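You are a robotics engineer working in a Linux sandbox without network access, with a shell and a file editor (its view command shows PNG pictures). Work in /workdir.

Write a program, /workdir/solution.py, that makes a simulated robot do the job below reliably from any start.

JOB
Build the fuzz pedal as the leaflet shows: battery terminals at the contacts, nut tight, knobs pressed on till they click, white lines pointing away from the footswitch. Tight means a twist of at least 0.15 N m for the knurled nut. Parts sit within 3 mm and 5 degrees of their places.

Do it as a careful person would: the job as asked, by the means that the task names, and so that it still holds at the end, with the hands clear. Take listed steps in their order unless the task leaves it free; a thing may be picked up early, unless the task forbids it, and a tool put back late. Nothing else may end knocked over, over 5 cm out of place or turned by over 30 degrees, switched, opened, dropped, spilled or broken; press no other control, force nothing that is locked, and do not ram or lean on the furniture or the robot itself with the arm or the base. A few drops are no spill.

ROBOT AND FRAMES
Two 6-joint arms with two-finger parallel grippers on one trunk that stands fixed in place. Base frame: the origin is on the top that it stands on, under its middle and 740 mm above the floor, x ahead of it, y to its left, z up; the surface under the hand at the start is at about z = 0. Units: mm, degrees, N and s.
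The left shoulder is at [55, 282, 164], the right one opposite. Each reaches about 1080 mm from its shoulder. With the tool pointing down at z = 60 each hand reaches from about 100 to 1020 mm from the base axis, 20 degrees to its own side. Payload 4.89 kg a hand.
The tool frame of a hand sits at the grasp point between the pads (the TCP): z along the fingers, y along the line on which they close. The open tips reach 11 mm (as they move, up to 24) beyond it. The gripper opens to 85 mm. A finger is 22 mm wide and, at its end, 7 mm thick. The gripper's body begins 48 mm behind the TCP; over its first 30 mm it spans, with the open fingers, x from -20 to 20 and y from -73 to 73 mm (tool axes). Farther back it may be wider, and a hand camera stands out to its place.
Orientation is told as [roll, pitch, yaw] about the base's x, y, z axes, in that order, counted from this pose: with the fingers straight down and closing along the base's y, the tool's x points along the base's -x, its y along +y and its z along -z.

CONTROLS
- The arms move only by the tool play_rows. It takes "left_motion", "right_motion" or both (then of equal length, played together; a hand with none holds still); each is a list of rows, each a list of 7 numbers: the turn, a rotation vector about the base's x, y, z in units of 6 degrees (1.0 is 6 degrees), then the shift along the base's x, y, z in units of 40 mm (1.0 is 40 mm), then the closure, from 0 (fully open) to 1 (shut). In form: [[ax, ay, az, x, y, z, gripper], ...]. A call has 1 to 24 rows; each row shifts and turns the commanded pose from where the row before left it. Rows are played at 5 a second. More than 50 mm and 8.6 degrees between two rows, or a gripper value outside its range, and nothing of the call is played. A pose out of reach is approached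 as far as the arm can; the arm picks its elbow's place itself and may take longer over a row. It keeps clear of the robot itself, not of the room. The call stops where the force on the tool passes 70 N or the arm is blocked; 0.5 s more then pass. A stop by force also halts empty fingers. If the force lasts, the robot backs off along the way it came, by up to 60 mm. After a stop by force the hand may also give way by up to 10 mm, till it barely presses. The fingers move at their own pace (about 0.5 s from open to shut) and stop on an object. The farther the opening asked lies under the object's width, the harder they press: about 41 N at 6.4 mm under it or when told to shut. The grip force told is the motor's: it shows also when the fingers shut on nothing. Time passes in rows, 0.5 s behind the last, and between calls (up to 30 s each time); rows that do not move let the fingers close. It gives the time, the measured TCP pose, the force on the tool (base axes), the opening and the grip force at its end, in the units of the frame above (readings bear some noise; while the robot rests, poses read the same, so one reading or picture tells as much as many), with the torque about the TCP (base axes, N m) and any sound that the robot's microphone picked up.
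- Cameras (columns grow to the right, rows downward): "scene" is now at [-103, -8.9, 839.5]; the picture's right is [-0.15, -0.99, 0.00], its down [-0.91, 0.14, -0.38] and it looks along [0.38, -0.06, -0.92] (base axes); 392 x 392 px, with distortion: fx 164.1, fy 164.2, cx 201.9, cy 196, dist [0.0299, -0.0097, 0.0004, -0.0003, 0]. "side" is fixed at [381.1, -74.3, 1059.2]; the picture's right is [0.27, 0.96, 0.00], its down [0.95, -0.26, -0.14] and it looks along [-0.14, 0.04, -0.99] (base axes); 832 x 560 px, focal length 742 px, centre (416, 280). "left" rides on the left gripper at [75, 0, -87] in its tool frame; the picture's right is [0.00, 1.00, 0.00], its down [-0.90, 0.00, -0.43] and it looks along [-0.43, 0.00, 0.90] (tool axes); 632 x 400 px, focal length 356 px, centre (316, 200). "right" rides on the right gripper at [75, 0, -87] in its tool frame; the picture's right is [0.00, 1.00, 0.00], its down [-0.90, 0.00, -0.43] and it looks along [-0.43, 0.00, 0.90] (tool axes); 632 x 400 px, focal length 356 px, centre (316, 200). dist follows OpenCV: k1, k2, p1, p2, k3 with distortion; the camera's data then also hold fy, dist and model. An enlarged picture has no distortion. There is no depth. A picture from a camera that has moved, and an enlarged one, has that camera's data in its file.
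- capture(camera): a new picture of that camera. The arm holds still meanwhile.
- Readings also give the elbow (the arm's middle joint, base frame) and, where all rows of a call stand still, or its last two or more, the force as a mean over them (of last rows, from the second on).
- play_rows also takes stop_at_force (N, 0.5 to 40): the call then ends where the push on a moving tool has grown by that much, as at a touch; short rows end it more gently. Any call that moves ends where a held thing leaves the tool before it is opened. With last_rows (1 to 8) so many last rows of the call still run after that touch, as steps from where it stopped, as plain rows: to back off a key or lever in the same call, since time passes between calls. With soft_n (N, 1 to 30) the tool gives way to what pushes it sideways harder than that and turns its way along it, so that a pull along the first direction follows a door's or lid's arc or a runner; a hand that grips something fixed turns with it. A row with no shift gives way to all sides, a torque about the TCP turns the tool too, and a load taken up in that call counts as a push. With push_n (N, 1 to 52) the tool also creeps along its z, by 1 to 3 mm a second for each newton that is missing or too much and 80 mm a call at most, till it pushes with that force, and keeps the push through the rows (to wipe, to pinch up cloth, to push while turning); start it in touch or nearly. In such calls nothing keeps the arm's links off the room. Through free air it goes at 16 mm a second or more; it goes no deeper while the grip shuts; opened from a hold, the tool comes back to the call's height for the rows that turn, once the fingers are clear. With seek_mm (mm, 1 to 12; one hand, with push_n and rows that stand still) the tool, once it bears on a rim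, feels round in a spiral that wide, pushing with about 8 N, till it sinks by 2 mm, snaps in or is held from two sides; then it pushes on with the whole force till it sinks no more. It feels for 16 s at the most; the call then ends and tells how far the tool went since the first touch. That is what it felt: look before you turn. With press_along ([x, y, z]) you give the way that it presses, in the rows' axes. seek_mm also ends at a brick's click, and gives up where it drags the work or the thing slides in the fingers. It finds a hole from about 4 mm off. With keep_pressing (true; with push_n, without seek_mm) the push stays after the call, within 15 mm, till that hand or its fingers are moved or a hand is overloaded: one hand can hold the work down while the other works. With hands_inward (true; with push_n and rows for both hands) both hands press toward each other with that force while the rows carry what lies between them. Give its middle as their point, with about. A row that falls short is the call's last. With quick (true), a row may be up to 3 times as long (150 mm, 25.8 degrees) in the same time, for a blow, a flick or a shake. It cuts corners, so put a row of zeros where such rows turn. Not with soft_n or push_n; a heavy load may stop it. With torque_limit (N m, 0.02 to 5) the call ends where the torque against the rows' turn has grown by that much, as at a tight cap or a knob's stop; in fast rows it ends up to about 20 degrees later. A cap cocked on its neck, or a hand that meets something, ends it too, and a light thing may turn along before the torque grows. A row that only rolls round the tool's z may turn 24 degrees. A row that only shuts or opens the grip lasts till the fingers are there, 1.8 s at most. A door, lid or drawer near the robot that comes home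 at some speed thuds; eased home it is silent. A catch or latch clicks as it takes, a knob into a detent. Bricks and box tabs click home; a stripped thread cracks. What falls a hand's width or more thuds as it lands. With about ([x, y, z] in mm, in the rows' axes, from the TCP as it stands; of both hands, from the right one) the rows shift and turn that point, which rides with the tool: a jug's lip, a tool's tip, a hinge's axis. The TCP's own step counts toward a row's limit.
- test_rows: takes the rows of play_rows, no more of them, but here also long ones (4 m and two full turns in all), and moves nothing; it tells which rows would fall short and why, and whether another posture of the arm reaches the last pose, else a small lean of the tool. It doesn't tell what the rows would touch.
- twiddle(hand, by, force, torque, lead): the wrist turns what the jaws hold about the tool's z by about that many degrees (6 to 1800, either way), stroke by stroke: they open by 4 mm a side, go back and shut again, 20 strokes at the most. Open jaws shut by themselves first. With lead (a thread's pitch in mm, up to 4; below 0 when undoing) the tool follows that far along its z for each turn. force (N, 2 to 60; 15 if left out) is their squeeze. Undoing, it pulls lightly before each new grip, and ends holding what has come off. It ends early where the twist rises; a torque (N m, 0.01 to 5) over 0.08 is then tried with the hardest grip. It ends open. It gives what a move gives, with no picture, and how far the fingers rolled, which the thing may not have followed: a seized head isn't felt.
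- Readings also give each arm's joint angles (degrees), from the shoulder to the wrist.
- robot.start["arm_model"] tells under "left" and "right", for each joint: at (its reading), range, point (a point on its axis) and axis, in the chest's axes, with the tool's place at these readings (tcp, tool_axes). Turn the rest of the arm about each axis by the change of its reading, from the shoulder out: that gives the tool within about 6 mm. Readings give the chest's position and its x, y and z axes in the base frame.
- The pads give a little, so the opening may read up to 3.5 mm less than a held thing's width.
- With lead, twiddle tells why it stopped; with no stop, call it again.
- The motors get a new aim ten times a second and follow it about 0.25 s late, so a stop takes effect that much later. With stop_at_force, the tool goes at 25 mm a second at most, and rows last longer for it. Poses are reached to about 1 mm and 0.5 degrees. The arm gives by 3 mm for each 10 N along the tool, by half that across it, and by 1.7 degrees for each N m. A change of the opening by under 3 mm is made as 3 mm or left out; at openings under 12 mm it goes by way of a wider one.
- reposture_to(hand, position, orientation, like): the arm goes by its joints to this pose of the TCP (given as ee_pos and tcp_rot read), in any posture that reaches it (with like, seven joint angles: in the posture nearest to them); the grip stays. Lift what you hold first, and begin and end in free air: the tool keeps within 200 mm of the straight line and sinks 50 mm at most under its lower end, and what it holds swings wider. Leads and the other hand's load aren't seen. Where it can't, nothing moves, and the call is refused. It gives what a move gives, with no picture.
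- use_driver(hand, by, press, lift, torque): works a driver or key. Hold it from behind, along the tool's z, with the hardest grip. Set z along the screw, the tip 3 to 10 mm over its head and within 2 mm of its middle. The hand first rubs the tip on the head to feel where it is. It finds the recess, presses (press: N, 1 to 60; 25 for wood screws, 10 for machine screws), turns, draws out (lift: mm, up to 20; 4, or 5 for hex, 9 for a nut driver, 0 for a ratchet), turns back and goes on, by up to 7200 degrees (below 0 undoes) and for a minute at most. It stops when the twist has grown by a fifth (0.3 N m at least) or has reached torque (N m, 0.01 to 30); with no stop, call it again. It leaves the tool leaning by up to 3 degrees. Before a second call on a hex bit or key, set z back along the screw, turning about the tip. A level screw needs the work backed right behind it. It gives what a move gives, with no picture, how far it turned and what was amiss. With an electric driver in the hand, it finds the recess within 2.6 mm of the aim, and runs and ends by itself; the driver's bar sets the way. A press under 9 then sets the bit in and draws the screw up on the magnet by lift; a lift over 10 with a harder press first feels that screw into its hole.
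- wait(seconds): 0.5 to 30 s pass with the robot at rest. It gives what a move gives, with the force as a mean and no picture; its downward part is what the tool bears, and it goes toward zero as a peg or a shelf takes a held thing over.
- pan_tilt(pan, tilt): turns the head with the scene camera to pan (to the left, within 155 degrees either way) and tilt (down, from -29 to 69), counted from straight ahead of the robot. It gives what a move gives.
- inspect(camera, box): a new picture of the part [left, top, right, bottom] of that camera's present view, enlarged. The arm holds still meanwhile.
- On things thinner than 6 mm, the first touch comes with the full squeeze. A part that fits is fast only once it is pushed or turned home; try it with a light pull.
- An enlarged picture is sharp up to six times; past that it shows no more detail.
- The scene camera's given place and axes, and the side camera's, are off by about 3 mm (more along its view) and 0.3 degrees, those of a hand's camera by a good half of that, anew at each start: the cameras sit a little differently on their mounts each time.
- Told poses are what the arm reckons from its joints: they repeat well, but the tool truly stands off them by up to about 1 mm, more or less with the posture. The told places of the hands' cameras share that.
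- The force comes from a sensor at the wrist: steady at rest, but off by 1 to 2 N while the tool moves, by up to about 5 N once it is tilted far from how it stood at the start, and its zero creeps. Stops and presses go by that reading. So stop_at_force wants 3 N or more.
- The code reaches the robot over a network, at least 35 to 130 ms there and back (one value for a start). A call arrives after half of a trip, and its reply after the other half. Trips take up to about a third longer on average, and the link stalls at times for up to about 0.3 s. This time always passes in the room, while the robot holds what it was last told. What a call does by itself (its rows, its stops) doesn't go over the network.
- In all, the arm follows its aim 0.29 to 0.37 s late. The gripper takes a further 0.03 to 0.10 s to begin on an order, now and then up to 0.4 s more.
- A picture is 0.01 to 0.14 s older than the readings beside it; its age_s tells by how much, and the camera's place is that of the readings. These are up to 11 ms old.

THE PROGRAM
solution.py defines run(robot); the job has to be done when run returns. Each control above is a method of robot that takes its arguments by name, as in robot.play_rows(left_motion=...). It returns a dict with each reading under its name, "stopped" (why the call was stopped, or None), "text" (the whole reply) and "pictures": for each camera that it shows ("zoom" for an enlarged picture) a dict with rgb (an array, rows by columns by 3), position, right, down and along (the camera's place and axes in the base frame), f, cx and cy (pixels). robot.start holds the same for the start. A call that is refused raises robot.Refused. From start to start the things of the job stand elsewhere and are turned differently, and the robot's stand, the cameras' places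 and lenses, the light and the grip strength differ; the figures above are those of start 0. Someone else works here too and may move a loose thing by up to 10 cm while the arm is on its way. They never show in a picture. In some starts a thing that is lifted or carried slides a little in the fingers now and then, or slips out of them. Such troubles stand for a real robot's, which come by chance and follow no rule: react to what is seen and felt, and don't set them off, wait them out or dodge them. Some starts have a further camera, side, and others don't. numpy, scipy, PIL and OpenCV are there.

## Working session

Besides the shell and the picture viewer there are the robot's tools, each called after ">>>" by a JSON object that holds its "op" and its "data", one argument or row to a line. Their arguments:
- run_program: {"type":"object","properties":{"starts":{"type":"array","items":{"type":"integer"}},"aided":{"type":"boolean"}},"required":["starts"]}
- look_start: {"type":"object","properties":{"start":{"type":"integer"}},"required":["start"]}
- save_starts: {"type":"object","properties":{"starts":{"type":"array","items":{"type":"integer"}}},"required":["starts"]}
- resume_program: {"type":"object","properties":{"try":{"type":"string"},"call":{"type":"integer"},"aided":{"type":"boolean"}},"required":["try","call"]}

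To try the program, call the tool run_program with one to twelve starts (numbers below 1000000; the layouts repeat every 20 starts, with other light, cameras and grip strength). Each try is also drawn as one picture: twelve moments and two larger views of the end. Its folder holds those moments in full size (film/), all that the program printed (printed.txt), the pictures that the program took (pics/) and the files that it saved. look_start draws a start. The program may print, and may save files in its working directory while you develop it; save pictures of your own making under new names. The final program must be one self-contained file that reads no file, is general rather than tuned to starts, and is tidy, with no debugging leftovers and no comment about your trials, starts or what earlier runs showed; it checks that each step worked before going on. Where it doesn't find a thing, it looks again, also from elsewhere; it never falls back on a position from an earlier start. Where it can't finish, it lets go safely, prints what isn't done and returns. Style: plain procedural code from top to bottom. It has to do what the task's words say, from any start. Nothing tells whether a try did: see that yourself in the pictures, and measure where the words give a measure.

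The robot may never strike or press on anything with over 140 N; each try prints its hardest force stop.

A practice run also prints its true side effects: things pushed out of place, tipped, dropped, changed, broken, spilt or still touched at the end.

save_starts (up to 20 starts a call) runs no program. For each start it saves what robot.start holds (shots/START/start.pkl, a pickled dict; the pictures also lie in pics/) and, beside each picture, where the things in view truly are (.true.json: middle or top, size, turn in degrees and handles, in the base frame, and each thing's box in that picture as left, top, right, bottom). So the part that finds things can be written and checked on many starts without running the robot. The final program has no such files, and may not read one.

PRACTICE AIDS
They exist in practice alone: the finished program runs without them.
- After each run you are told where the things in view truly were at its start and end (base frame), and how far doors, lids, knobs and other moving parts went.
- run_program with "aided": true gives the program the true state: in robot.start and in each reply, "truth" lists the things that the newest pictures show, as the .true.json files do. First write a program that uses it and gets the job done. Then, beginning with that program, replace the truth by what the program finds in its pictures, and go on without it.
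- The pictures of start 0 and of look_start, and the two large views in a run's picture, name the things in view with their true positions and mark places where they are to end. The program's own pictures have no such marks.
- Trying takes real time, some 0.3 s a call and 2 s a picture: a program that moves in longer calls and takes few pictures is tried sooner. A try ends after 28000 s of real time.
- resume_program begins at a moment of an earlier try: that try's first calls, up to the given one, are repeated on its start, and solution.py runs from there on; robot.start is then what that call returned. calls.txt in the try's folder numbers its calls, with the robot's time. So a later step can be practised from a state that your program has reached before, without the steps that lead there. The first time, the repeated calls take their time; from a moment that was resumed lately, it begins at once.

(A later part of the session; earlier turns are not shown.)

```bash
cd /workdir; sed -n '/install nut/,$p' runs/028_start46/trace.txt | cut -c1-170 | awk 'NR<=24 || ($1>=466)' | head -70
```

```text
141 > install nut (0.0 -38.0 38.6|0.0 t0.0) t=138
141  > pick_up left nut (0.0 0.0 25.6|60.0 t0.0) 23.5 43.5 t=138
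145   exam nut share 0.86 score 0.93 (381.0 181.4 -0.0|-0.0 t0.0) n140  moved 1.1 0.0  v049 err [ 0.  -0.6 -0.5] -10.0 tt0
147   . l 4 stop=6 (380.5 181.0 55.0|60.0 t0.2) F [0.3, -0.1, 1.1] Tz 0.02 w 43.6 0.1  
148   . l 10 stop=6 (380.7 180.9 25.4|60.0 t0.4) F [-0.1, 0.0, 1.2] Tz 0.01 w 43.6 0.1  
149   exam nut share 0.89 score 0.93 (380.4 180.5 -0.0|-0.0 t0.0) n140  moved 1.1 0.0  v050 err [-0.6 -1.5 -0.5] -10.0 tt0
151   exam nut share 0.86 score 0.89 (380.5 180.5 -0.0|-0.0 t0.0) n125  moved 0.1 0.0  v051 err [-0.5 -1.5 -0.5] -10.0 tt0
152  > put_on left (0.0 -38.0 38.6|0.0 t0.0) t=152
155   exam chassis share 0.54 score 0.77 (363.0 -55.8 -0.0|-114.8 t0.0) n375  moved 0.8 0.2  v052 err [-0.  -0.8 -0. ] 0.2 tt0
156   exam nut share 0.78 score 0.41 (376.1 -75.4 109.8|-115.0 t0.1) n126 held moved 0.2 0.0  v053 err [-0.9  1.6  0.3] -10.0 tt0
159   exam nut share 0.77 score 0.70 (327.8 -39.4 68.2|-114.9 t0.2) n126 held moved 0.0 0.0  v054 err [-1.2  1.6 -0.3] -9.9 tt0
160   exam chassis share 0.87 score 0.87 (362.6 -55.2 -0.0|-114.8 t0.0) n97  moved 0.7 0.1  v055 err [-0.4 -0.2 -0. ] 0.2 tt0
162   . l 19 stop=4 (328.3 -39.9 74.6|-54.9 t0.1) F [0.3, -0.9, 1.5] Tz 0.01 w 23.6 39.7 STOP stopped in row 11 (left hand): the force on the tool changed 
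166   exam chassis share 0.53 score 0.78 (362.6 -55.6 -0.0|-114.7 t0.0) n373  moved 0.4 0.2  v056 err [-0.4 -0.6 -0. ] 0.3 tt0
167   exam nut share 0.81 score 0.44 (377.4 -75.3 109.4|-114.9 t0.2) n125 held moved 0.1 0.0  v057 err [-1.6  0.7 -0.1] -9.9 tt0
170   exam nut share 0.75 score 0.66 (328.8 -39.9 68.6|-114.4 t0.1) n126 held moved 0.1 0.0  v058 err [-1.2  1.1  0.1] -10.4 tt0
171   exam chassis share 0.83 score 0.87 (363.1 -55.3 -0.0|-114.8 t0.0) n101  moved 0.6 0.1  v059 err [ 0.1 -0.3 -0. ] 0.2 tt0
173   . l 19 stop=4 (328.7 -39.7 74.7|-54.4 t0.4) F [0.1, 0.2, 1.5] Tz 0.01 w 23.6 39.6 STOP stopped in row 11 (left hand): the force on the tool changed 
177   exam nut share 0.72 score 0.67 (329.2 -39.3 69.0|-114.9 t0.0) n126 held moved 0.0 0.0  v060 err [-0.8  1.7  0.5] -10.9 tt0
178   exam chassis share 0.87 score 0.88 (362.9 -55.2 -0.0|-114.8 t0.0) n102  moved 0.2 0.1  v061 err [-0.1 -0.2 -0. ] 0.2 tt0
180   . l 19 stop=4 (328.4 -39.9 81.2|-54.9 t0.4) F [-0.6, 0.1, 0.7] Tz 0.01 w 23.6 40.1 STOP stopped in row 7 (left hand): the force on the tool changed  
184   exam nut share 0.72 score 0.70 (328.9 -39.3 68.7|-114.9 t0.1) n126 held moved 0.0 0.0  v062 err [-1.1  0.7  0.2] -10.9 tt1
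185   exam chassis share 0.85 score 0.88 (362.7 -55.2 -0.0|-114.8 t0.0) n101  moved 0.2 0.0  v063 err [-0.3  0.8 -0. ] 0.2 tt0
187   . l 19 stop=4 (329.0 -39.3 74.5|-54.4 t0.3) F [-0.5, -0.6, 1.1] Tz 0.01 w 23.6 39.8 STOP stopped in row 13 (left hand): the force on the tool changed 
466  < put_on = False
466  > put_aside left t=431
466   > put_down left (210.0 90.0 0.0|-113.9 t0.0) t=431
469    . l 12 stop=4 (210.9 88.8 26.5|-53.9 t0.4) F [0.5, 0.0, 2.2] Tz 0.01 w 23.2 40.0 STOP stopped in row 11 (left hand): the force on the tool changed 
471  > pick_up left nut (0.0 0.0 25.6|60.0 t0.0) 23.5 43.5 t=439
475   exam nut share 0.84 score 0.93 (210.6 89.4 0.0|-113.9 t0.0) n140  moved 0.6 0.0  v144 err [-0.4  0.4 -0.5] -13.9 tt0
477   . l 4 stop=6 (210.6 89.4 55.5|-53.9 t0.3) F [-0.2, -0.7, 1.8] Tz 0.02 w 43.2 0.1  
478   . l 10 stop=6 (210.9 89.0 25.5|-53.9 t0.4) F [-0.8, -0.6, 0.8] Tz 0.01 w 43.2 0.1  
479   exam nut share 0.84 score 0.93 (210.1 90.0 -0.0|-113.9 t0.0) n140  moved 0.8 0.0  v145 err [-0.9  1.  -0.5] -13.9 tt0
481   exam nut share 0.87 score 0.92 (210.2 90.0 -0.0|-113.9 t0.0) n114  moved 0.1 0.0  v146 err [-0.8  1.  -0.5] -14.9 tt0
482  > put_on left (0.0 -38.0 38.6|0.0 t0.0) t=450
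484   . l 9 (286.9 14.0 118.5|-53.9 t0.7) F [-0.3, -0.2, 0.9] Tz 0.0 w 0.0 20.8 STOP stopped in row 6 (left hand): the held thing left the tool;  
484   < travel left (377.9 -76.5 135.0|-53.8 t0.4) = False
487   exam chassis share 0.54 score 0.79 (363.1 -56.8 -0.1|-113.8 t0.0) n375  moved 0.5 0.1  v147 err [ 0.1  0.2 -0.1] 0.2 tt0
487   < check_hold left = False
487  < put_on = False
487  > put_aside left t=453
488  > survey left t=455
491   whole v148
492   lie nut 0.16 (386.6 73.7 0.0|0.0 t0.0) v149 err [133.6  25.7  -7.5] 66.0 tt90
493   lie knob 0.83 (360.7 -185.7 -0.0|74.2 t0.0) v150 err [0.7 0.3 0.2] -0.8 tt0
494   lie knob 0.89 (363.9 -311.8 -0.0|92.9 t0.0) v151 err [0.9 1.2 0.2] 0.9 tt0
495   lie knob 0.88 (441.2 -208.3 -0.0|-165.9 t0.0) v152 err [0.2 0.7 0.2] 0.1 tt0
498   whole v153
499   lie nut 0.13 (383.5 75.3 0.0|-0.0 t0.0) v154 err [130.5  27.3  -7.5] 66.0 tt90
500   lie nut 0.22 (251.1 52.1 -0.0|0.0 t0.0) v155 err [-1.9  4.1 -7.5] 66.0 tt90
503   whole v156
506   whole v157
507   lie nut 0.23 (260.5 48.5 -0.0|-0.0 t0.0) v158 err [ 7.5  0.5 -7.5] 66.0 tt90
510   whole v159
513   whole v160
514   lie nut 0.23 (260.0 50.8 0.0|-0.0 t0.0) v161 err [ 7.   2.8 -7.5] 66.0 tt90
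514  > survey left t=467
517   whole v162
520   whole v163
521   lie knob 0.26 (28.4 -68.2 -0.0|-87.2 t0.0) v164 err [-331.6  117.8    0.2] -162.2 tt0
522   lie knob 0.15 (-8.5 -66.9 -0.0|-51.3 t0.0) v165 err [-368.5  119.1    0.2] -126.3 tt0
525   whole v166
526   lie nut 0.24 (260.4 49.7 -0.0|-0.0 t0.0) v167 err [ 7.4  1.7 -7.5] 66.0 tt90
527   lie knob 0.92 (362.9 -309.6 -0.0|94.8 t0.0) v168 err [-0.1  3.4  0.2] 2.8 tt0
528   lie knob 0.89 (359.8 -183.9 -0.0|76.4 t0.0) v169 err [-0.2  2.1  0.2] 1.4 tt0
529   lie knob 0.93 (440.1 -206.9 -0.0|-166.6 t0.0) v170 err [-0.9  2.1  0.2] -0.6 tt0
532   whole v171
535   whole v172
536   lie nut 0.09 (371.2 79.2 0.0|-0.0 t0.0) v173 err [118.2  31.2  -7.5] 66.0 tt90
537   lie nut 0.25 (248.8 52.9 0.0|-0.0 t0.0) v174 err [-4.2  4.9 -7.5] 66.0 tt90
```

```bash
cd /workdir; awk '$1>=312 && $1<=356' runs/028_start47/trace.txt | cut -c1-150 | grep -v "> twist"; awk '$1>=503 && $1<=515' runs/028_start47/trace.txt | cut -c1-170
```

```text
312   . l 6 stop=4 (357.2 -136.2 75.0|-39.6 t0.3) F [0.1, 0.7, -0.2] Tz 0.01 w 18.5 0.0  
315    . l 8 (357.3 -135.7 72.3|-39.6 t0.4) F [-0.7, 0.8, 26.0] Tz 0.0 w 13.7 0.2  
316    . l 7 (357.3 -135.3 72.2|-39.5 t1.0) F [-0.5, 1.5, 52.2] Tz 0.0 w 14.5 3.1  
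317    . l 24 (357.2 -136.7 72.2|-82.8 t1.1) F [-1.6, -3.8, 50.8] Tz 0.25 w 11.1 2.1  
318    . l 3 (357.1 -136.9 75.1|-82.9 t0.3) F [-0.2, 0.7, -0.8] Tz -0.01 w 14.1 0.1 STOP stopped in row 3 (left hand): the held thing left the tool;  
318   < twist_hard = 0.0776
320    . l 8 (357.0 -135.3 72.2|-39.7 t0.4) F [-0.4, -0.1, 26.6] Tz 0.01 w 14.5 1.1  
321    . l 7 (357.3 -134.7 72.3|-39.6 t1.0) F [-0.1, 0.9, 52.1] Tz 0.01 w 12.4 9.1  
322    . l 24 (357.0 -134.7 72.3|-82.9 t0.9) F [-1.3, 0.7, 51.5] Tz 0.19 w 10.7 4.1  
323    . l 3 (357.1 -136.0 75.1|-82.9 t0.2) F [-0.5, 0.3, -0.9] Tz 0.0 w 14.5 0.0 STOP stopped in row 3 (left hand): the held thing left the tool;  
323   < twist_hard = 0.04550000000000001
325    . l 8 (357.1 -135.8 72.1|-39.4 t0.4) F [-1.0, 0.5, 26.9] Tz -0.06 w 14.7 1.5  
326    . l 6 (357.2 -135.3 72.1|-39.4 t0.9) F [-3.5, 0.6, 53.1] Tz 0.01 w 12.8 9.0  
327    . l 24 (356.8 -135.3 72.1|-82.8 t0.7) F [-2.7, 0.3, 51.9] Tz 0.38 w 11.1 3.7  
328    . l 3 (357.5 -136.3 75.1|-82.8 t0.1) F [-0.5, 0.5, -1.3] Tz -0.01 w 14.1 0.1 STOP stopped in row 3 (left hand): the held thing left the tool;  
328   < twist_hard = 0.2243
333   exam chassis share 0.78 score 0.83 (395.3 -128.9 -0.1|-78.4 t0.0) n485  moved 1.1 0.9  v087 err [ 1.3  0.1 -0.1] -0.4 tt0
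336   exam chassis share 0.75 score 0.80 (394.4 -128.8 -0.1|-78.8 t0.0) n209  moved 0.9 0.4  v088 err [ 0.4  0.2 -0.1] -0.8 tt0
338   . l 6 stop=4 (357.5 -136.4 75.4|-39.7 t0.2) F [-0.9, 0.1, 0.1] Tz 0.01 w 18.1 0.0  
341    . l 8 (357.2 -135.8 72.1|-39.4 t0.5) F [-2.0, -0.1, 26.0] Tz 0.16 w 14.1 0.7  
342    . l 7 (357.2 -135.5 72.1|-39.4 t0.9) F [-3.9, 0.5, 53.6] Tz 0.01 w 13.7 3.4  
343    . l 24 (356.4 -137.4 72.2|-83.3 t1.4) F [-4.3, -6.0, 51.5] Tz 0.19 w 13.7 5.0  
344    . l 3 (357.0 -135.9 73.9|-83.2 t0.4) F [-0.7, 0.0, -0.6] Tz 0.0 w 14.5 0.0 STOP stopped in row 3 (left hand): the held thing left the tool;  
344   < twist_hard = 0.025499999999999995
346    . l 8 (357.3 -135.5 72.1|-39.6 t0.3) F [-0.6, 1.0, 25.7] Tz 0.02 w 12.0 7.8  
347    . l 7 (357.2 -135.3 72.0|-39.6 t0.9) F [-0.3, -0.4, 51.0] Tz -0.01 w 12.0 7.0  
348    . l 24 (356.4 -136.5 72.1|-82.9 t0.8) F [-4.1, -2.8, 51.2] Tz 0.23 w 12.8 4.5  
349    . l 3 (357.0 -136.3 75.4|-83.0 t0.3) F [-0.5, 0.4, -0.6] Tz 0.01 w 14.1 0.1 STOP stopped in row 3 (left hand): the held thing left the tool;  
349   < twist_hard = 0.0864
351    . l 8 (357.1 -135.7 72.1|-39.5 t0.4) F [-0.7, 1.1, 26.0] Tz -0.13 w 14.5 1.0  
352    . l 7 (357.6 -134.9 72.2|-39.4 t1.0) F [0.1, 0.6, 52.0] Tz 0.02 w 11.5 6.7  
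353    . l 24 (356.7 -134.5 72.3|-82.8 t0.7) F [-3.2, 2.8, 52.9] Tz 0.41 w 10.7 4.3  
354    . l 3 (357.2 -136.9 74.9|-82.8 t0.1) F [-0.2, 0.1, -0.9] Tz 0.0 w 14.1 0.2 STOP stopped in row 3 (left hand): the held thing left the tool;  
354   < twist_hard = 0.25129999999999997
504   exam chassis share 0.70 score 0.86 (395.3 -129.1 -0.2|-80.0 t0.0) n579  moved 0.6 0.1  v131 err [ 1.3 -0.1 -0.2] -1.0 tt0
505   exam knob share 0.98 score 0.89 (430.1 -107.8 40.2|-80.3 t0.0) n98  moved 0.9 0.3  v132 err [ 1.1  0.2 -1.5] -1.3 tt0
505 > install knob (15.0 38.0 41.3|0.0 t0.0) t=638
505  > pick_up left knob (0.0 0.0 30.2|15.0 t0.0) 17 37 t=638
509   exam knob share 0.92 score 0.88 (150.7 -294.5 -0.0|-25.6 t0.0) n98  moved 1.8 3.5  v133 err [-0.3 -0.5  0.2] -2.6 tt0
511   . l 4 stop=6 (150.9 -295.0 60.1|-10.7 t0.3) F [-0.1, -0.1, 0.3] Tz 0.0 w 37.2 0.2  
512   . l 10 stop=6 (151.1 -294.8 44.8|-10.7 t0.3) F [-0.5, 0.3, -0.4] Tz 0.01 w 37.2 0.1  
513  < pick_up = False
513  > pick_up left knob (0.0 0.0 30.2|15.0 t0.0) 17 37 t=649
515   < in_reach left [3] = False
```

```bash
cd /workdir && wc -l src/*.py && cat src/p1_geom.py src/p2_motion.py
```

```text
  138 src/p1_geom.py
  269 src/p2_motion.py
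  219 src/p3_fit.py
  240 src/p4_find.py
  440 src/p5_task.py
 1306 total
"""Build the fuzz pedal: battery, circuit board, shell, knurled nut and three knobs.

The parts are found with the hand cameras, first by colour and then by fitting their outlines.
Lengths are in mm, angles in degrees, forces in N, and poses are 4 x 4 matrices. The pedal's own
frame has its origin under the middle of the chassis, y away from the footswitch and z up.
"""
import cv2
import numpy as np
from numpy.linalg import inv, norm
from scipy.spatial import cKDTree
from scipy.spatial.distance import cdist
from scipy.spatial.transform import Rotation


# ---------------------------------------------------------------------------------------------
# Poses and solids
# ---------------------------------------------------------------------------------------------

RED, GREEN, BLUE, NAVY, GOLD, PALE, DARK = np.array([
    (0.8, -0.45, -0.4), (-0.4, 0.8, -0.45), (-0.7, -0.5, 0.5), (0.9, -2.6, 1.7), (0.7, 0.0, -0.7), (0.8, 0.55, 0.2), (-0.65, -0.65, -0.4)])


def frame(pos=(0, 0, 0), yaw=0.0, turn=None):
    """A pose from a position and either a yaw or a rotation vector."""
    pose = np.eye(4)
    pose[:3, :3] = Rotation.from_rotvec([0, 0, yaw] if turn is None else turn, degrees=True).as_matrix()
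    pose[:3, 3] = pos
    return pose


def apply(pose, points):
    return np.asarray(points, float) @ pose[:3, :3].T + pose[:3, 3]


def turn_of(pose):
    return Rotation.from_matrix(pose[:3, :3]).as_rotvec(degrees=True)


def yaw_of(pose):
    return np.degrees(np.arctan2(pose[1, 0] - pose[0, 1], pose[0, 0] + pose[1, 1]))


def tilt_of(pose):
    return np.degrees(np.arccos(np.clip(pose[2, 2], -1, 1)))


def gap(a, b):
    """The distance and the angle between two poses."""
    return norm(a[:3, 3] - b[:3, 3]), norm(turn_of(inv(a) @ b))


def raised(pose, height):
    return frame((0, 0, height)) @ pose


def wrap(angle):
    return (angle + 180) % 360 - 180


def block(x, y, hx, hy, z0, z1, tint=PALE, corner=0.0, bevel=0.0, weight=1.0, hole=False, lid=False, foot=True):
    """An upright prism over a rounded rectangle, or a hole of that shape.

    tint is the way in which its colour stands out, and its outline counts with that weight in a
    fit. With lid, the whole rim of its top shows in a picture; without foot, its lower rim does not.
    """
    corner = max(corner, bevel)
    count = int(corner * 1.6) + 2
    arc = (np.arange(count) + 0.5) / count * np.pi / 2
    spokes = np.c_[np.cos(arc), np.sin(arc)]
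    rim, normals = [], []
    for quarter, (a, b) in enumerate([(hx, hy), (hy, hx)] * 2):
        turn = frame(yaw=90 * quarter)[:2, :2].T
        n = int(min(2 * (b - corner) / 0.9, 40))
        side = np.c_[np.full(n, a - bevel), ((np.arange(n) + 0.5) / max(n, 1) * 2 - 1) * (b - corner)]
        rim += [side @ turn, ([a - corner, b - corner] + (corner - bevel) * spokes) @ turn]
        normals += [np.tile([1.0, 0.0], (n, 1)) @ turn, spokes @ turn]
    normals = np.vstack(normals)
    return dict(mid=np.array([x, y, (z0 + z1) / 2]), half=np.array([hx, hy, (z1 - z0) / 2]), tint=tint, corner=corner,
                bevel=bevel, weight=weight, hole=hole, lid=lid, foot=foot, rim=np.vstack(rim) + [x, y],
                normals=-normals if hole else normals, used=(np.abs(normals).max(1) > 0.9999) | (corner >= 1.5))


def rod(x, y, radius, z0, z1, tint=PALE, **looks):
    return block(x, y, radius, radius, z0, z1, tint, corner=radius, **looks)


def shifted(solids, by):
    return [dict(s, mid=s["mid"] + by, rim=s["rim"] + by[:2]) for s in solids]


def skin(solids):
    """Points over the sides of the solids, to keep clear of."""
    points = []
    for s in solids:
        if not s["hole"]:
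            rim = (s["rim"] + s["bevel"] * s["normals"])[::2]
            for z in s["mid"][2] + s["half"][2] * np.linspace(1, -1, int(s["half"][2] / 4) + 2):
                points.append(np.c_[rim, np.full(len(rim), z)])
    return np.vstack(points)


# ---------------------------------------------------------------------------------------------
# The parts
# ---------------------------------------------------------------------------------------------

SWITCH_Y = -38.0
POTS = [(0, -13), (-15, 17), (15, 17)]

SHAPES = {
    "chassis": [block(0, 0, 29, 60, 3, 5.6, corner=4, lid=True, foot=False),
                block(0, SWITCH_Y, 10, 10, 5.6, 34, BLUE, bevel=0.8, foot=False),
                rod(0, SWITCH_Y, 8.5, 34, 36.1, weight=0),
                rod(0, SWITCH_Y, 6, 36.1, 46, foot=False),
                rod(0, SWITCH_Y, 4.85, 46, 56.2, foot=False),
                rod(0, SWITCH_Y, 4, 56.2, 58, weight=0),
                block(0, -6.9, 14, 1.2, 5.6, 14.7, DARK),
                block(0, 48.9, 14, 1.2, 5.6, 14.7, DARK, weight=0.3),
                *[block(x, y, 1.2, 6.8, 5.6, 14.7, DARK) for x in (-15.2, 15.2) for y in (-1.3, 43.3)],
                *[rod(x, y, 2.86, 5.6, 24.6, GOLD, foot=False) for x in (-20, 20) for y in (-7, 49)],
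                *[rod(x, y, 1.6, 24.6, 29.9, GOLD, foot=False) for x, y in ((-20, -7), (20, 49))]],
    "battery": [block(0, -7.27, 13.25, 16.97, 0, 17.2, NAVY, bevel=1),
                block(0, 16.97, 13.25, 7.27, 0, 17.2, bevel=1),
                *[block(x, 25.5, 3.6, 1.25, 5, 12, weight=0) for x in (-6.4, 6.4)]],
    "board": [block(0, 0, 25, 33, 0, 1.6, GREEN, corner=2, lid=True, foot=False),
              *[rod(x, y, 2, 0, 1.6, -GREEN, hole=True, lid=True, foot=False) for x, y in ((-20, -28), (20, 28))],
              *[rod(x, y, 8, 1.6, 10.6, lid=True, foot=False) for x, y in POTS],
              *[rod(x, y, 3, 10.6, 27.6, foot=False) for x, y in POTS],
              *[rod(x, y, 2.4, 27.6, 29.2, weight=0) for x, y in POTS],
              *[block(x, y, 3.5, 4.5, 1.6, 6.6, tint, bevel=0.6)
                for x, y, tint in ((-17, -4, RED), (17, -4, GOLD), (17, -18, DARK))]],
    "shell": [block(0, 0, 29, 60, 0, 33, RED, corner=4, bevel=0.3, foot=False),
              rod(0, SWITCH_Y, 6.5, 30.5, 33, -RED, hole=True),
              *[rod(x, y + 21, 3.8, 30.5, 33, -RED, hole=True) for x, y in POTS]],
    "nut": [rod(0, 0, 11.6, 0, 9.2, lid=True, foot=False),
            rod(0, 0, 6.7, 8.7, 9.2, DARK, hole=True, lid=True, foot=False)],
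    "knob": [rod(0, 0, 8.38, 0, 16.3, DARK, bevel=1),
             block(0, 3.8, 0.95, 3.8, 16.4, 16.7, lid=True, foot=False, weight=3)],
}


# ---------------------------------------------------------------------------------------------
# The robot's body and the room to keep clear of
# ---------------------------------------------------------------------------------------------

SIDE = {"left": 1, "right": -1}
OTHER = {"left": "right", "right": "left"}
DOWN = np.diag([-1.0, 1.0, -1.0, 1.0])
UP = np.array([0.0, 0.0, 1.0])
OPEN = 85.2
RIGHT_WALL = -545

state = {}


def tool_pose(pos, yaw=0.0, pitch=0.0):
    return frame(pos, yaw) @ frame(turn=(0, pitch, 0)) @ DOWN


def tip_reach(width):
    """How far the fingertips reach beyond the TCP at this opening."""
    return np.interp(width, [0, 17, 34, 51, 68, 85], [23.6, 24.2, 23.0, 20.5, 16.6, 10.7])


def chain(a, b, radius, count):
    """Balls (x, y, z, radius) along a line."""
    return np.c_[np.linspace(a, b, count), np.full(count, radius)]


POST = np.vstack([chain((0, 0, 5), (0, 0, 45), 48, 3), chain((-5, 0, 100), (-103, 0, 760), 22, 28),
                  chain((-110, -12, 85), (58, -12, 85), 16, 12), chain((-110, 12, 85), (58, 12, 85), 16, 12),
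                  chain((-103, -40, 830), (-103, 40, 830), 70, 3)])


def posture(hand, tool):
    """The arm with its elbow up for this tool pose, or None out of reach.

    It gives the heading of the arm, the roll of its last joint, and balls over its three stretches.
    """
    side, along = SIDE[hand], tool[:3, 2]
    base = np.array([60.0, 420.0 * side, 164.0])
    wrist = tool[:3, 3] - 242 * along
    dx, dy = (wrist - base)[:2]
    if np.hypot(dx, dy) < 165:
        return None
    heading = np.arctan2(dy, dx) + side * np.arcsin(134 / np.hypot(dx, dy))
    ahead = np.array([np.cos(heading), np.sin(heading), 0])
    inward = side * np.array([ahead[1], -ahead[0], 0])
    axis = side * np.cross(inward, along)
    if norm(axis) < 0.3:
        return None
    axis /= norm(axis)
    bend = wrist - 100 * axis
    out, up = (bend - base) @ ahead, bend[2] - base[2]
    span = np.hypot(out, up)
    if not 135 < span < 805:
        return None
    lift = np.arctan2(up, out) + np.arccos((425 ** 2 + span ** 2 - 392 ** 2) / (850 * span))
    elbow = base + 425 * (np.cos(lift) * ahead + np.sin(lift) * UP)
    roll = np.degrees(np.arctan2(np.cross(axis, tool[:3, 0]) @ along, -axis @ tool[:3, 0]))
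    near = np.vstack([chain(base - 150 * UP, base - 130 * UP, 74, 2), chain(base - 90 * UP, base + 15 * UP, 62, 4),
                      chain(base + 50 * inward, base + 158 * inward, 64, 4),
                      chain(base + 138 * inward, elbow + 138 * inward, 54, 12)])
    middle = np.vstack([chain(elbow + 158 * inward, elbow, 64, 5),
                        chain(elbow + 7 * inward, bend - 127 * inward, 45, 12)])
    far = np.vstack([chain(bend - 145 * inward, bend, 44, 6), chain(bend - 18 * axis, wrist, 44, 5),
                     chain(wrist - 18 * along, wrist + 130 * along, 42, 6)])
    return dict(heading=np.degrees(heading), roll=roll, near=near, middle=middle, far=far)


def hand_balls(width):
    """Balls over the gripper's body with its camera, and over its fingers, in the tool frame."""
    tip, y = tip_reach(width), width / 2
    body = [chain((50, 0, -108), (50, 0, -108), 14, 1), chain((82, -6, -101), (82, 6, -101), 24, 2)]
    fingers = []
    for s in (-1, 1):
        knuckle = (0, s * (43 + 0.12 * width), -68)
        body += [chain((0, 0, -68), knuckle, 22, 3), chain(knuckle, (0, s * (y + 10), tip - 50), 17, 4)]
        fingers += [chain((-7.8, s * (y + 3.5), tip - z), (7.8, s * (y + 3.5), tip - z), 3.7, 5) for z in (3.7, 9, 16, 26)]
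        fingers += [chain((0, s * (y + 7), tip - 18), (0, s * (y + 8), tip - 34), 7, 3)]
    return np.vstack(body), np.vstack(fingers)


def placed(pose, balls):
    return np.c_[apply(pose, balls[:, :3]), balls[:, 3]]


def apart(a, b):
    return (cdist(a[:, :3], b[:, :3]) - a[:, 3:] - b[:, 3]).min()


def whole_arm(hand, tool):
    arm = posture(hand, tool)
    return np.vstack([arm["near"], arm["middle"], arm["far"], placed(tool, np.vstack(hand_balls(OPEN)))])


def room(hand, tools, width=OPEN, load=None, without=None):
    """The least room to spare over these tool poses: for the arm, and from the things on the bench.

    load holds points of a held part in the tool frame; without is a part that does not count.
    """
    body, fingers = hand_balls(width)
    gripper = np.vstack([body, fingers])
    if load is not None:
        gripper = np.vstack([gripper, np.c_[load, np.zeros(len(load))]])
    other = whole_arm(OTHER[hand], state["aim"][OTHER[hand]] if hand == state["hand"] else parking(OTHER[hand]))
    arm_room, grippers, wrists = np.inf, [], []
    for tool in tools:
        arm = posture(hand, tool)
        if arm is None or abs(arm["roll"]) > 166:
            return -np.inf, -np.inf
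        own = placed(tool, gripper)
        links = np.vstack([arm["middle"], arm["far"], own])
        every = np.vstack([arm["near"], links])
        arm_room = min(arm_room, apart(own, arm["near"]) - 25, apart(arm["far"], arm["near"]) - 30,
                       apart(every, POST) - 12, apart(every, other) - 20,
                       (every[:, 1] - every[:, 3]).min() - RIGHT_WALL, (placed(tool, body) @ [0, 0, 1, -1]).min() - 8)
        grippers.append(own)
        wrists.append(arm["far"])
    grippers = np.vstack(grippers)
    front = np.vstack([grippers, *wrists])
    arm_room = min(arm_room, (state["leaflets"].query(front[:, :3], distance_upper_bound=110)[0] - front[:, 3]).min() - 8)
    low = grippers[grippers[:, 2] < 110]
    if len(low) == 0:
        return arm_room, 50.0
    return arm_room, (cdist(low[:, :3], things(without, low[:, :2])) - low[:, 3:]).min(initial=50.0)


def on_bench():
    """The parts on the bench whose place is known."""
    return [part for part in state["parts"] if part["pose"] is not None]


def things(without=None, around=None):
    """Points over all that is known to lie on the bench, or over as much of it as is near these places."""
    points = np.vstack([state["clutter"], *[apply(p["pose"], p["skin"]) for p in on_bench() if p is not without]])
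    if around is not None:
        points = points[cKDTree(around).query(points[:, :2], distance_upper_bound=45)[0] < 45]
    return points


def glide(hand, start, goal, step=38.0):
    """Poses along the straight line to the goal, turning the way round that the last joint allows."""
    ends = [posture(hand, pose) or dict(roll=0, heading=0) for pose in (start, goal)]
    yaws = [yaw_of(pose @ DOWN) for pose in (start, goal)]
    leans = [turn_of(pose @ DOWN @ frame(yaw=-yaw)) for pose, yaw in zip((start, goal), yaws)]
    turn = ends[1]["roll"] + ends[1]["heading"] - ends[0]["roll"] - ends[0]["heading"]
    turn += wrap(yaws[1] - yaws[0] - turn)
    shift = goal[:3, 3] - start[:3, 3]
    count = int(max(norm(shift) / step, (abs(turn) + norm(leans[1] - leans[0])) / 8)) + 1
    return [frame(start[:3, 3] + s * shift, turn=leans[0] + s * (leans[1] - leans[0])) @ frame(yaw=yaws[0] + s * turn) @ DOWN
            for s in np.arange(1, count + 1) / count]


def routes(hand, start, goal, width, load):
    """Clear ways from start to goal, as lists of corner poses: up, across and down, the simplest first."""
    def spare(poses):
        arm_room, bench_room = room(hand, poses, width, load)
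        return min(arm_room, bench_room - 6)

    needed = min(0, spare([start]), spare([goal])) - 2
    if needed < -100:
        return
    for height in (TRAVEL, 200, 340):
        first, last = (raised(pose, max(0, height - pose[2, 3])) for pose in (start, goal))
        choices = [[first, last]]
        for x, y in ((290, 0), (330, 260 * SIDE[hand]), (330, -150 * SIDE[hand]), (420, 0), (210, 0)):
            hub_first, hub_last = first.copy(), last.copy()
            hub_first[:2, 3] = hub_last[:2, 3] = x, y
            choices += [[first, hub_last, last], [first, hub_first, last], [first, hub_first, hub_last, last]]
        for choice in choices:
            corners = [start]
            for pose in choice + [goal]:
                if max(gap(corners[-1], pose)) > 0.01:
                    corners.append(pose)
            if all(spare(glide(hand, a, b, 25)) >= needed for a, b in zip(corners, corners[1:])):
                yield corners


# ---------------------------------------------------------------------------------------------
# Moving
# ---------------------------------------------------------------------------------------------

TRAVEL = 105.0


def call(control, **arguments):
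    reply = getattr(state["robot"], control)(**arguments)
    if "left_ee_pos" in reply:
        state["reading"] = reply
        state["clicks"] += "snap" in reply["text"]
    return reply


def reading(hand, name):
    return np.array(state["reading"][f"{hand}_{name}"], float)


def measured(hand):
    turn = Rotation.from_euler("xyz", reading(hand, "tcp_rot"), degrees=True).as_rotvec(degrees=True)
    return frame(reading(hand, "ee_pos"), turn=turn) @ DOWN


def rows_for(hand, poses):
    closure = float(np.clip(1 - state["width"][hand] / OPEN, 0, 1))
    poses = [state["aim"][hand], *poses]
    return [[*map(float, turn_of(b @ inv(a)) / 6), *map(float, (b[:3, 3] - a[:3, 3]) / 40), closure]
            for a, b in zip(poses, poses[1:])]


def play(hand, poses, give=0, **options):
    """Moves the tool through the poses, and tells whether it was not stopped on its way.

    give is how far the tool may be held back by what it touches.
    """
    for i in range(0, len(poses), 24):
        reply = call("play_rows", **{hand + "_motion": rows_for(hand, poses[i:i + 24])}, **options)
        aim, now = poses[i:i + 24][-1], measured(hand)
        short = max(gap(aim, now)) > 2.5 + give
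        if reply["stopped"] or short or "push_n" in options:
            aim = now
        elif not give:
            aim = frame(0.7 * aim[:3, 3] + 0.3 * now[:3, 3], turn=0.3 * turn_of(now @ inv(aim))) @ frame(turn=turn_of(aim))
        state["aim"][hand] = aim
        if reply["stopped"] or (short and "push_n" not in options):
            return False
    return True


def move(hand, goal, step=38.0, **options):
    return play(hand, glide(hand, state["aim"][hand], goal, step), **options)


def set_width(hand, width):
    state["width"][hand] = width
    play(hand, [state["aim"][hand]], give=10)


def in_reach(hand, corners):
    """Whether the robot itself finds nothing in the way of a walk through these poses."""
    poses = [state["aim"][hand]]
    for corner in corners:
        poses += glide(hand, poses[-1], corner, 1000)[::-8][::-1]
    return len(poses) <= 25 and "fall short" not in call("test_rows", **{hand + "_motion": rows_for(hand, poses[1:])})["text"]


def load():
    """Points over the part in the hand, in the tool frame."""
    return apply(state["held"]["in_hand"], state["held"]["skin"][::3]) if state["held"] else None


def travel(hand, goal, then=()):
    """Takes the tool to the goal by a clear route, if the poses in then can be reached from there."""
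    for tried, corners in enumerate(routes(hand, state["aim"][hand], goal, max(state["width"][hand], reading(hand, "width")), load())):
        if in_reach(hand, [*corners[1:], *then] or corners):
            return play(hand, [pose for a, b in zip(corners, corners[1:]) for pose in glide(hand, a, b)])
        if tried == 3:
            break
    return False


def parking(hand):
    return tool_pose((45, 180 * SIDE[hand], 705), -60 * SIDE[hand])


def park(hand):
    """Folds the arm up over its shoulder, which leaves the whole bench to the other one."""
    return gap(state["aim"][hand], parking(hand))[0] < 5 or travel(hand, parking(hand))
```

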